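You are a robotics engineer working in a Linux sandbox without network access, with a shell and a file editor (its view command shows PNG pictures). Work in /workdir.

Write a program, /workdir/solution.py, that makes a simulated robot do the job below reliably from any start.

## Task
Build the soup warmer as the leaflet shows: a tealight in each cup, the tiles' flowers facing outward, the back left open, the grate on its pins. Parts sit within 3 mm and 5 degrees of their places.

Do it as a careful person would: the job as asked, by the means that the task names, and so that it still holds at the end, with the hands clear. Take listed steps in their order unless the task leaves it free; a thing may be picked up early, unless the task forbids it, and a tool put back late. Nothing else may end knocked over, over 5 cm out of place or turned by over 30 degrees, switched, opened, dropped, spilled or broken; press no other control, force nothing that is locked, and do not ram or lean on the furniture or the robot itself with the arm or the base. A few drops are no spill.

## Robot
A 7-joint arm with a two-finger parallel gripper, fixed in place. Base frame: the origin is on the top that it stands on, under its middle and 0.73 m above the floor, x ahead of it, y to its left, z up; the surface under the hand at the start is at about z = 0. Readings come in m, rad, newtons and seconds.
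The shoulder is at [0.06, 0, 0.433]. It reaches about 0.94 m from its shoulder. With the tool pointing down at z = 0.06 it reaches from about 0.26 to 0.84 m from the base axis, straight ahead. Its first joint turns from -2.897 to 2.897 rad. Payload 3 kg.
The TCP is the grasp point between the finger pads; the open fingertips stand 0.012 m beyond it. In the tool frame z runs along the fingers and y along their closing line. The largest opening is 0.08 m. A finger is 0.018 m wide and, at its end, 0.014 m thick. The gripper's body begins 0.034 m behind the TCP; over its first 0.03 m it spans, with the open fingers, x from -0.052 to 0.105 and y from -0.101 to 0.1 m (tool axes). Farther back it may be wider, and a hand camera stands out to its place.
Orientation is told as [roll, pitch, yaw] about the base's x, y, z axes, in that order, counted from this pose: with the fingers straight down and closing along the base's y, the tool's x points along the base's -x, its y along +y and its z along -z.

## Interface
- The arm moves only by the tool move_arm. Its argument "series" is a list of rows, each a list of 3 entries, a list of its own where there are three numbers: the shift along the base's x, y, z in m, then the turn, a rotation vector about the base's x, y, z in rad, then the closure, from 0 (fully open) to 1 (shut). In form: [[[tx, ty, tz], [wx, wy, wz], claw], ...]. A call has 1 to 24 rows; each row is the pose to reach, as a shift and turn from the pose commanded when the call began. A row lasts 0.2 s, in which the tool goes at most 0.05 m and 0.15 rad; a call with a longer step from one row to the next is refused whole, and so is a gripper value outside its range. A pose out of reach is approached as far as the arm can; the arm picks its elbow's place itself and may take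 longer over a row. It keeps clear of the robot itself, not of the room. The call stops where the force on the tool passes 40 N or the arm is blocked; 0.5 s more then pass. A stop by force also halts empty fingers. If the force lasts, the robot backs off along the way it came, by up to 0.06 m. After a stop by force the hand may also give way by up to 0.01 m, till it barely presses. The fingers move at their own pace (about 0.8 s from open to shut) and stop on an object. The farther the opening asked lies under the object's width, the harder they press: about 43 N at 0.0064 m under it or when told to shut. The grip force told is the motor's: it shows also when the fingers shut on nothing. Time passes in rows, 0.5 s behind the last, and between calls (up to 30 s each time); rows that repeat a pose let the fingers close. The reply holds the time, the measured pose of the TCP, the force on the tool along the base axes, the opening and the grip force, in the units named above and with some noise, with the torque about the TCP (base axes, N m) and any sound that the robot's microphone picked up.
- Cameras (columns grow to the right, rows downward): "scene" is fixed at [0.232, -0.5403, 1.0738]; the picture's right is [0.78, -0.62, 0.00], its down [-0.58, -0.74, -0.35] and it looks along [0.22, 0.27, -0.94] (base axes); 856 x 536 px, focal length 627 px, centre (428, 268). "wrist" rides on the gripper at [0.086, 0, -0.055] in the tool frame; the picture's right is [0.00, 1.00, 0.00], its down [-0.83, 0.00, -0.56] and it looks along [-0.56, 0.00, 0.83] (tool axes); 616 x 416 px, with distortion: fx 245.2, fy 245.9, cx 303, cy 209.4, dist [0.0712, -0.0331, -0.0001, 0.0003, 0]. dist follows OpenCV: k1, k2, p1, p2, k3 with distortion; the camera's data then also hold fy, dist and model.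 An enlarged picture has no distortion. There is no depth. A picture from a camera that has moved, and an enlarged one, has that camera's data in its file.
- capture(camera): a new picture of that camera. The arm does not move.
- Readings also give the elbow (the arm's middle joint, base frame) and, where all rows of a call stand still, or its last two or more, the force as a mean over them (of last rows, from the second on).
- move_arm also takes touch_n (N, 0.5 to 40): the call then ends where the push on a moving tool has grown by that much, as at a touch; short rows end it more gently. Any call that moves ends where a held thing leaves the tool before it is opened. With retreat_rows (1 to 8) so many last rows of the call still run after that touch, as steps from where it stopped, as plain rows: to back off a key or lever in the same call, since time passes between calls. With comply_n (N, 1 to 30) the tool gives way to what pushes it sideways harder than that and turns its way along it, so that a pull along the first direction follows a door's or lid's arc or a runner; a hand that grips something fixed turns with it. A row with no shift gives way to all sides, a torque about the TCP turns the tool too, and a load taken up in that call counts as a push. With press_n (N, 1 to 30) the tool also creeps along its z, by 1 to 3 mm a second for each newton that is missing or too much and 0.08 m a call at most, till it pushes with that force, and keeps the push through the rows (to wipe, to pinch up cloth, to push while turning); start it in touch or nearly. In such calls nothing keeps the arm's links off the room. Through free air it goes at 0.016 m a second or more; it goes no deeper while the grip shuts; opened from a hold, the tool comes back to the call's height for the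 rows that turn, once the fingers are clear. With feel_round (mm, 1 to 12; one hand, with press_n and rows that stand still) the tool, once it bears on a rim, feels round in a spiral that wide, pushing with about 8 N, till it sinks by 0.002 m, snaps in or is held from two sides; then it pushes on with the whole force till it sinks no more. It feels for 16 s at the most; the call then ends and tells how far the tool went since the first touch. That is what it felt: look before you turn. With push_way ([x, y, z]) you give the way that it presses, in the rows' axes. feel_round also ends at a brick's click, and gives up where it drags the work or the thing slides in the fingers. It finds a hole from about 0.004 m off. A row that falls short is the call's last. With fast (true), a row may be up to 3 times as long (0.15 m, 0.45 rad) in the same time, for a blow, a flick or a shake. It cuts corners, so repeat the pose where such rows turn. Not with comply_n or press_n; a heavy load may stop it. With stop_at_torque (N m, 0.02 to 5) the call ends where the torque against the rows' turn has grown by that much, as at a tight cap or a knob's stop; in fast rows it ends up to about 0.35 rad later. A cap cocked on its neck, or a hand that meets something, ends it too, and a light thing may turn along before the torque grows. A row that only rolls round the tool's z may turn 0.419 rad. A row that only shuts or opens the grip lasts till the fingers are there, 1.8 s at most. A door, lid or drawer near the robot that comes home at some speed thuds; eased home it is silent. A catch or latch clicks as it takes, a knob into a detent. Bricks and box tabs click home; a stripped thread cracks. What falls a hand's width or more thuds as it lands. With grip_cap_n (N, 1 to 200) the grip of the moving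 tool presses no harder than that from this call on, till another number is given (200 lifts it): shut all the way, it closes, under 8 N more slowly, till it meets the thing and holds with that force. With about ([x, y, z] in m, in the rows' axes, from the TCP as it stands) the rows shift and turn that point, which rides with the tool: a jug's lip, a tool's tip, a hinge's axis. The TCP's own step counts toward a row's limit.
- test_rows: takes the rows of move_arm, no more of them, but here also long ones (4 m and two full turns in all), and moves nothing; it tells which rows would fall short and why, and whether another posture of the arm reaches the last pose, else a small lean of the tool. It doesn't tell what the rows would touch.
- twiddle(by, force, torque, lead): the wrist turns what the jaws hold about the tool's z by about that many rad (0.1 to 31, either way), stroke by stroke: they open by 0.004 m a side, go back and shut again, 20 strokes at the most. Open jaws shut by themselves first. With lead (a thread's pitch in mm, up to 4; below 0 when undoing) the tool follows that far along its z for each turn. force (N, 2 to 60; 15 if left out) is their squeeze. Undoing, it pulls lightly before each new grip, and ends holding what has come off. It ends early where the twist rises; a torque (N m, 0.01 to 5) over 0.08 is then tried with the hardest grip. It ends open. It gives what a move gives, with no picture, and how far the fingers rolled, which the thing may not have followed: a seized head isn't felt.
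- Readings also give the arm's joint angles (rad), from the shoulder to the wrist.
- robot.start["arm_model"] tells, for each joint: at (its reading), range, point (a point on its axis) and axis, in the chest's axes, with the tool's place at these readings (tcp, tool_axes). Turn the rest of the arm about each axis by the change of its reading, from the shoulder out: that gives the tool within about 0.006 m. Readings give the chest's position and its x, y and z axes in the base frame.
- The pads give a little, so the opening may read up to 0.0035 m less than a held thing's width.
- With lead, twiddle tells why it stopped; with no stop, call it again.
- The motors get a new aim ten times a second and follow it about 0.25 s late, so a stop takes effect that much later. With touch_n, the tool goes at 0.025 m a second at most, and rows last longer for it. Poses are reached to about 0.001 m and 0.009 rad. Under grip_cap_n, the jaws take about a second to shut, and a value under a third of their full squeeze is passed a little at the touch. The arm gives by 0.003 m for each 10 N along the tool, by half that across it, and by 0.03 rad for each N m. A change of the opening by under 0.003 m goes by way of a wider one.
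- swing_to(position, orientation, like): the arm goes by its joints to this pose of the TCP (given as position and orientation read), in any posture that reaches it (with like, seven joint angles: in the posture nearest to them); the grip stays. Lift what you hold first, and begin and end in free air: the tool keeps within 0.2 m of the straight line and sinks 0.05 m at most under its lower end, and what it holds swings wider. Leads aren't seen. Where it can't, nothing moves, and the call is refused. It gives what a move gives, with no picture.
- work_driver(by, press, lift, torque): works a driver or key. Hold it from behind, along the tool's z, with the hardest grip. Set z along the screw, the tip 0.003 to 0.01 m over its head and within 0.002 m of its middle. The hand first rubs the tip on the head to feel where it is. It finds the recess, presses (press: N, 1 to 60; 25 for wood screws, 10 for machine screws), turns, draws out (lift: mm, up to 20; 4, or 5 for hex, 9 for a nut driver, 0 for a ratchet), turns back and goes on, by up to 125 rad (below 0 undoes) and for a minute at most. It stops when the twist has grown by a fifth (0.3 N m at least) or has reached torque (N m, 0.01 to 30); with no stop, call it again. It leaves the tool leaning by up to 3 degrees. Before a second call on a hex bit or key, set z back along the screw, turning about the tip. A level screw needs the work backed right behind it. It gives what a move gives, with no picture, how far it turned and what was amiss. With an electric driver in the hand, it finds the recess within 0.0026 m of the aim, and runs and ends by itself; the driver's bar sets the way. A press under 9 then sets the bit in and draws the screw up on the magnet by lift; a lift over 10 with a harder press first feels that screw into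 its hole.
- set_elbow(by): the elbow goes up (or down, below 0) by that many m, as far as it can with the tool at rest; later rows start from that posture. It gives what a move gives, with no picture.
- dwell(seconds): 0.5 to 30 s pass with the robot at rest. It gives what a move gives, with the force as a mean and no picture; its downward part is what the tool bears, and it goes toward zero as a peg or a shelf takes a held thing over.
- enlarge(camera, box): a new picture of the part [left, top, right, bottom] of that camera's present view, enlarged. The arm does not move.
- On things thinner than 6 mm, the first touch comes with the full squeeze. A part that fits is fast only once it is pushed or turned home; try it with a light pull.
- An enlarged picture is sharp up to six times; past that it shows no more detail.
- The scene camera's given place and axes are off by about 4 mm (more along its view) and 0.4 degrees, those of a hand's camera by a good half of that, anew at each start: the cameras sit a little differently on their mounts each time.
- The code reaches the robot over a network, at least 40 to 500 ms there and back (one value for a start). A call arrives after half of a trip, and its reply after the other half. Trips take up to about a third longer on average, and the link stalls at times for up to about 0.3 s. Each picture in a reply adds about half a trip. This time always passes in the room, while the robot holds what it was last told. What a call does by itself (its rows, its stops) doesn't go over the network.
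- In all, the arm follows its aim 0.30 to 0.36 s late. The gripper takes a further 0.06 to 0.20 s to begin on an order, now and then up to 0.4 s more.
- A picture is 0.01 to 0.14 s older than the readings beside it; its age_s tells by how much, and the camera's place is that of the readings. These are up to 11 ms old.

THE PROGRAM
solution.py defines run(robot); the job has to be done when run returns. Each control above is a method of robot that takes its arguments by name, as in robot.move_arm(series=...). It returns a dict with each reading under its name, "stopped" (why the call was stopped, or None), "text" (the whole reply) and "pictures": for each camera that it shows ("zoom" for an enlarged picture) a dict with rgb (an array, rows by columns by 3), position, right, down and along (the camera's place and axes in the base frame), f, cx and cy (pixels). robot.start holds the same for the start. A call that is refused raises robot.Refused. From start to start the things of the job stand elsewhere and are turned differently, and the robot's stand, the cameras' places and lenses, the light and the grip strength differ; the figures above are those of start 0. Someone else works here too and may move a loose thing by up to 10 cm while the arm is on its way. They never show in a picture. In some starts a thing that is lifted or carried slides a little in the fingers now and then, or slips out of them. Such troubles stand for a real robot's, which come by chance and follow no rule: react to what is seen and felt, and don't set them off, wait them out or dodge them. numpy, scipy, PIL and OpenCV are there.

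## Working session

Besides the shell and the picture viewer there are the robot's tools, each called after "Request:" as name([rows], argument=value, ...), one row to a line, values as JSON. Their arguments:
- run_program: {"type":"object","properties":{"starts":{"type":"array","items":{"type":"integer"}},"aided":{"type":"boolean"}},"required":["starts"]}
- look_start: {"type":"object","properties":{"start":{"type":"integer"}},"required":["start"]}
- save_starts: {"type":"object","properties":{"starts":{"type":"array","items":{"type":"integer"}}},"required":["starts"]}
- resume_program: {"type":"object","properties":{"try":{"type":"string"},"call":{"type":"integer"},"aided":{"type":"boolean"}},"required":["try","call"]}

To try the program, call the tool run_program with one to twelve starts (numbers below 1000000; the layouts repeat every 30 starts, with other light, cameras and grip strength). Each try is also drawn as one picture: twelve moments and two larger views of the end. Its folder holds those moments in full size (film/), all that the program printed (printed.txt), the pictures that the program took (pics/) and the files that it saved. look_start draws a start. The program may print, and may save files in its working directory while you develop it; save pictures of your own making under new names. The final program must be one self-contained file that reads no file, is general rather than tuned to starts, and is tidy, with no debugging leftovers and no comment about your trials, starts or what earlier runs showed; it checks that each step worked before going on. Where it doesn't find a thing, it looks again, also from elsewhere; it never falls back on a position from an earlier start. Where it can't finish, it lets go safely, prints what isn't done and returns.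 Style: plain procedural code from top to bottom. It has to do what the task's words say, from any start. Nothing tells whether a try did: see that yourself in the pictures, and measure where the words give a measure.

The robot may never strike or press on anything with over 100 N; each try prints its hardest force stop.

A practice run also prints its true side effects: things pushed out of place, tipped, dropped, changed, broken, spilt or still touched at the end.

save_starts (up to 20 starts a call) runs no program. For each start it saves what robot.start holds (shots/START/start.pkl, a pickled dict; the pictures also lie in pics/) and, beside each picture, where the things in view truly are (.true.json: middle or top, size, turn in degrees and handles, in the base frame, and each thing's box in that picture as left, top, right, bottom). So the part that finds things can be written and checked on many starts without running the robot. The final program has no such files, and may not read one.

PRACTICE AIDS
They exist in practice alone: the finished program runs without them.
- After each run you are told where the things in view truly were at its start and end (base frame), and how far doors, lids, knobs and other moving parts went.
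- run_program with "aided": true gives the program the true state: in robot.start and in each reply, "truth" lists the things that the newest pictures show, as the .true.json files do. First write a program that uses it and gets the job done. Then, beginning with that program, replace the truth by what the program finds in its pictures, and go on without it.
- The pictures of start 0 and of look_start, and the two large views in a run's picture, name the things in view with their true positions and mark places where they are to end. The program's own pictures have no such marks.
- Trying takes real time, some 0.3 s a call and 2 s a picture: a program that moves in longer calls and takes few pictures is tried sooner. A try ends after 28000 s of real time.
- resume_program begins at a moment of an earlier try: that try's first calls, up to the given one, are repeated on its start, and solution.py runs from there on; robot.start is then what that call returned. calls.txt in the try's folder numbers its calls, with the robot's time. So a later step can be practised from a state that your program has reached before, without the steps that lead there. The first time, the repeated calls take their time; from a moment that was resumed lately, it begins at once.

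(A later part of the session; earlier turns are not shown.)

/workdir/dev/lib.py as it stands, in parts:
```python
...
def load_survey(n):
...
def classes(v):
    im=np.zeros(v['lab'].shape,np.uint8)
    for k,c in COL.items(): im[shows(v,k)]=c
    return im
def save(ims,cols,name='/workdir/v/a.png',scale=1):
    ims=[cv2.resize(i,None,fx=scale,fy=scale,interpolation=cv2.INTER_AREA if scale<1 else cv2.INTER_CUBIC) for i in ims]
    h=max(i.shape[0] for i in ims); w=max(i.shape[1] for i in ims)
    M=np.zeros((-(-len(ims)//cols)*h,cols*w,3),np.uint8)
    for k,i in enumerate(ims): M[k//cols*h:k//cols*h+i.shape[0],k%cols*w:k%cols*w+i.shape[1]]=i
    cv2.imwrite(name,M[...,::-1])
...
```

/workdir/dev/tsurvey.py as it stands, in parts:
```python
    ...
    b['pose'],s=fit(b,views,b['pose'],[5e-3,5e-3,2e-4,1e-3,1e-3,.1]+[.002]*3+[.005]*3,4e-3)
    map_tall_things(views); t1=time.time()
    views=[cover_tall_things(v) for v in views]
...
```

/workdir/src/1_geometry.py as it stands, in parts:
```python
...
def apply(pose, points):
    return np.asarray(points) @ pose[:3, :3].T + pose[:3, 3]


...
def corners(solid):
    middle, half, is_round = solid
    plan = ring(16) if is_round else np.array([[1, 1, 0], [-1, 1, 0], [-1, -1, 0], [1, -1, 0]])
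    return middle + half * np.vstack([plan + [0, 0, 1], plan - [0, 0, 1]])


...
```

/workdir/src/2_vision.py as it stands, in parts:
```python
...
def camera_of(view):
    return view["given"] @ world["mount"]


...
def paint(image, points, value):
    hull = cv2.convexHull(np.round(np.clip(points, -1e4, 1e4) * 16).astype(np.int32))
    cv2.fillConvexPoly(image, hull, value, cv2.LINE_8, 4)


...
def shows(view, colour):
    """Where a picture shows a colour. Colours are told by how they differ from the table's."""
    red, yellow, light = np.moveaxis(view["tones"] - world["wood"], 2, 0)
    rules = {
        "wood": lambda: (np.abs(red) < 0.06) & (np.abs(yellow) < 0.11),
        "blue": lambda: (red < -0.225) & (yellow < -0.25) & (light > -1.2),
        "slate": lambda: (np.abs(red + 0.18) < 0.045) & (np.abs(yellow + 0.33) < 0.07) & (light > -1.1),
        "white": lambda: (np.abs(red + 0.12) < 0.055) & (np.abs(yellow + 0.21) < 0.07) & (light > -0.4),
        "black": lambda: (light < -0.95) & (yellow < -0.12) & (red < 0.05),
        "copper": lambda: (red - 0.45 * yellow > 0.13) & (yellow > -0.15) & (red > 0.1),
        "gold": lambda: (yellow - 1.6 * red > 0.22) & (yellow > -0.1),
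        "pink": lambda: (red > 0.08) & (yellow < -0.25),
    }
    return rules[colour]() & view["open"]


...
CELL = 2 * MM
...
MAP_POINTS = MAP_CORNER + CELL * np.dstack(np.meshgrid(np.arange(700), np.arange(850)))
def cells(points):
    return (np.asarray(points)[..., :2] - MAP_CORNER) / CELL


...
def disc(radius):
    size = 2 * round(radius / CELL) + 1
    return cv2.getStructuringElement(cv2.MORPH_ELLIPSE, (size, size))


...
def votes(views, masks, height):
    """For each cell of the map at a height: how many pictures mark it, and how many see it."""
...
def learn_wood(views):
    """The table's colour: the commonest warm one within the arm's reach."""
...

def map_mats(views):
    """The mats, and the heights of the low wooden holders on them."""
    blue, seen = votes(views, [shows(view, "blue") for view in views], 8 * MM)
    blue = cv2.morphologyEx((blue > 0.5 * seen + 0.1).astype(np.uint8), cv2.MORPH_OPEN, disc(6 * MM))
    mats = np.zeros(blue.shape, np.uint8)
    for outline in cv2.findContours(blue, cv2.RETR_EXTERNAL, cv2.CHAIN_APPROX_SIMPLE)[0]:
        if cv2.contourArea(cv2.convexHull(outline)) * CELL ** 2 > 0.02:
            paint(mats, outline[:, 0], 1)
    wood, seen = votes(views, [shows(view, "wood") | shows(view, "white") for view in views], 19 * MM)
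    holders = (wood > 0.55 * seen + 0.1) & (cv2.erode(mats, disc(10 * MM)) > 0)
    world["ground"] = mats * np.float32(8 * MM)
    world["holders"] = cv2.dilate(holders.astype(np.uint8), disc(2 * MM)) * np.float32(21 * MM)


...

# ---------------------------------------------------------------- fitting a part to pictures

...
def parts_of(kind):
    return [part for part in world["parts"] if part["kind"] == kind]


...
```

View /workdir/v/a.png

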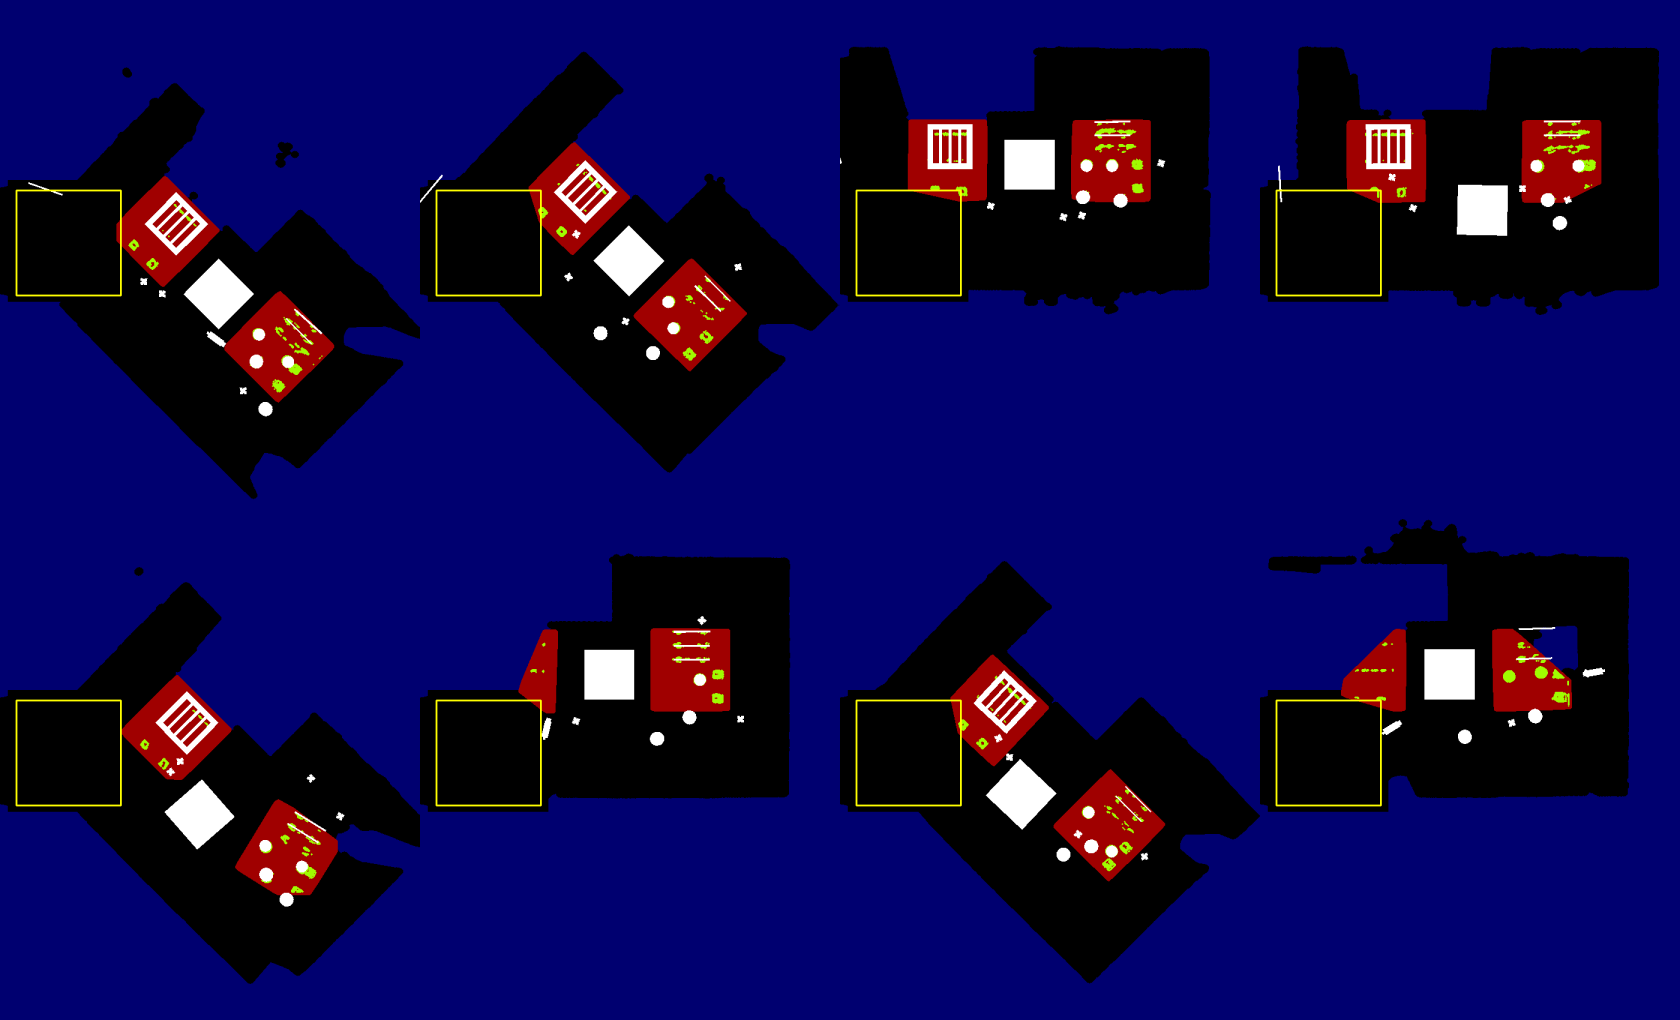

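```bash
cd /workdir && python3 - <<'EOF'
s=open('src/2_vision.py').read()
old=s[s.index("def map_mats"):s.index("# ---------------------------------------------------------------- fitting a part")]
new='''def most(views, colours, height, radius):
    """The cells where most pictures show one of these colours, but for specks under a radius."""
    masks = [np.any([shows(view, colour) for colour in colours], axis=0) for view in views]
    marked, seen = votes(views, masks, height)
    return cv2.morphologyEx((marked > 0.5 * seen + 0.1).astype(np.uint8), cv2.MORPH_OPEN, disc(radius))


def outlines(grid):
    return sorted(cv2.findContours(grid, cv2.RETR_EXTERNAL, cv2.CHAIN_APPROX_SIMPLE)[0], key=cv2.contourArea)[::-1]


def map_mats(views):
    blue, mats = most(views, ["blue"], 8 * MM, 2 * MM), np.zeros(MAP_POINTS.shape[:2], np.uint8)
    near_blue = cv2.dilate(blue, disc(30 * MM)) & most(views, ["blue", "black"], 8 * MM, 0)
    joined = cv2.morphologyEx(blue | near_blue, cv2.MORPH_OPEN, disc(6 * MM))
    for outline in outlines(cv2.morphologyEx(joined, cv2.MORPH_CLOSE, disc(8 * MM)))[:2]:
        if cv2.contourArea(cv2.convexHull(outline)) * CELL ** 2 > 0.02:
            paint(mats, cv2.boxPoints(cv2.minAreaRect(outline)), 1)
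    world["ground"] = mats * np.float32(8 * MM)


def map_holders(views):
    """The low wooden holders on the mats."""
    wood = most(views, ["wood"], 19 * MM, 0) & cv2.erode((world["ground"] > 0).astype(np.uint8), disc(8 * MM))
    world["holders"] = cv2.dilate(wood, disc(2 * MM)) * np.float32(21 * MM)


def map_tall_things(views):
    """All that lies off the table, and whatever large thing stands on it, is kept clear of."""
    table = most(views, ["wood"], 0, 12 * MM) | (world["ground"] > 0)
    for part in parts_of("base"):
        paint(table, cells(apply(part["pose"], 1.3 * corners(BASE[0]))), 1)
    paint(table, cells(1.15 * corners(PLINTH)), 1)
    top = np.zeros_like(table)
    paint(top, outlines(cv2.morphologyEx(table, cv2.MORPH_CLOSE, disc(10 * MM)))[0][:, 0], 1)
    other = (1 - top) | ((1 - table) & most(views, ["foreign"], 0, 0))
    tall = cv2.morphologyEx(cv2.morphologyEx(other, cv2.MORPH_CLOSE, disc(4 * MM)), cv2.MORPH_OPEN, disc(50 * MM))
    world["tall"] = (cv2.dilate(tall, disc(22 * MM)) & other) * np.float32(0.28)


'''
s=s.replace(old,new)
s=s.replace('''        "blue": lambda''','''        "foreign": lambda: ~rules["wood"]() & ~rules["blue"](),
        "blue": lambda''')
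open('src/2_vision.py','w').write(s)
s=open('dev/tsurvey.py').read()
s=s.replace("map_tall_things(views);","map_mats(views); map_holders(views); map_tall_things(views);")
open('dev/tsurvey.py','w').write(s)
EOF
python3 dev/tsurvey.py
```

```text
0 13 2.6 10.4s [-1.7  2.8 -7.2] 0.95  ba1,-1,0/0 gr1,0,-1/0 po0,-2,-1/-44L po1,-3,-3/3 po0,-1,0/2 po1,-1,0/0 cu1,-5,-4 cu2,-2,-1 ti-811,504,-10/-154 ti0,-3,2/3 ti1,-2,1/0 te2,-3,-2 te1,-2,-2
9 13 2.2 12.8s [-0.9  0.9  1.9] 0.96  ba0,1,0/0 gr0,0,-1/0 po0,1,-1/1 po0,1,-1/0 po0,0,-1/-1 po0,0,-2/0 cu2,1,0 cu1,1,1 ti-891,397,-8/94 ti0,1,0/0 ti0,1,1/0 te1,1,0 te0,2,0
12 13 2.1 12.0s [-1.1 -0.3 -6.7] 0.96  ba1,0,0/0 gr1,1,-1/0 po0,0,-1/2 po1,0,-2/-2 po0,0,-1/1 po1,0,-2/1 cu1,1,0 cu1,1,-1 ti1,0,-1/0 ti2,1,-1/0 ti-921,11,-6/108 te1,0,-2 te1,0,-2
13 13 2.4 8.8s [ 0.7 -0.9 -0.1] 0.96  ba0,0,0/0 gr0,0,-1/0 po0,1,-1/0 po0,0,-1/-1 po1,1,-1/2 po-1,0,-1/1 cu1,1,-2 cu0,1,0 ti-939,-115,-10/93 ti1,2,-2/0 ti1,2,-1/0 te0,0,-1 te-1,0,-1
14 12 2.0 12.1s [ 0.4  0.2 -5.2] 0.94  ba0,0,0/0 gr0,0,-2/0 po1,0,-2/0 po2,0,-1/1 po0,0,-2/-2 po1,0,-2/1 cu2,0,-1 cu1,-2,-1 ti0,0,1/0 ti0,0,-1/0 te0,0,-1 te1,0,-1
17 11 2.2 12.8s [-1.5  0.5  3.6] 0.95  ba0,0,0/0 po1,-1,-2/-1 po1,0,-2/-2 po0,0,-1/0L po1,-1,-4/2 cu1,-2,0 cu0,-2,0 ti1,0,0/0 ti0,0,1/0 ti0,-1,0/0 te0,0,0
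21 12 2.2 11.9s [-0.6  2.5 -3.4] 0.93  ba1,0,0/0 gr2,0,-3/0 po2,0,-2/0 po2,0,-1/-2 po2,-1,-1/-1 po1,0,-2/1 cu3,-1,0 cu4,0,-1 ti2,-1,1/0 ti2,0,4/0 te2,0,0 te2,0,-1
24 10 2.4 14.8s [ 0.7  1.2 -1.5] 0.92  ba1,1,0/0 po1,1,-1/0 po1,1,-1/3 po2,0,-2/0L po25,6,-26/35L cu2,1,-3 cu0,3,2 ti1,1,-1/0 ti1,1,0/0 ti1,1,0/0
```

View /workdir/v/a.png

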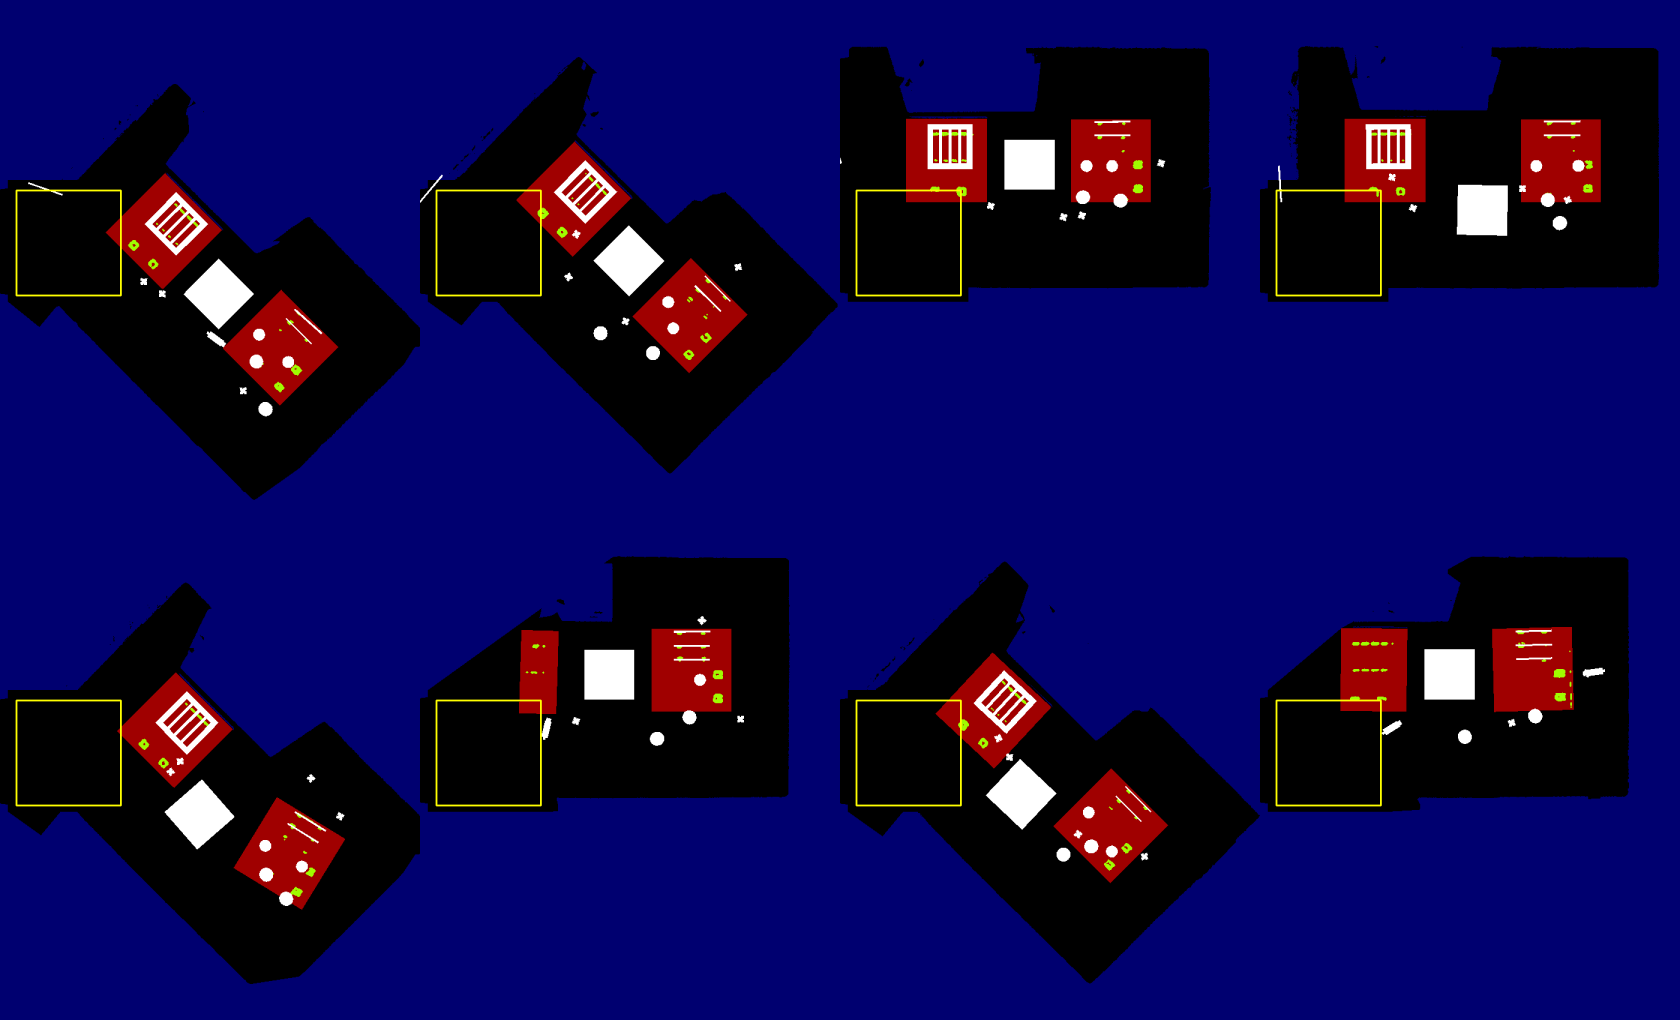

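```bash
cd /workdir && cat > /tmp/t.py <<'EOF'
exec(open('/workdir/dev/lib.py').read())
ims=[]
for n in (17,24):
    views,T=load_survey(n); learn_wood(views)
    for k in (4,5): ims+=[views[k]['rgb'],classes(views[k])]; print(camera_of(views[k])[:3,3]*1000)
save(ims,4,scale=0.75)
EOF
python3 /tmp/t.py
```

```text
[389.4 404.5 394.7]
[523.3 323.7 393.6]
[140.4 692.6 365.9]
[252.4 583.5 365.4]
```

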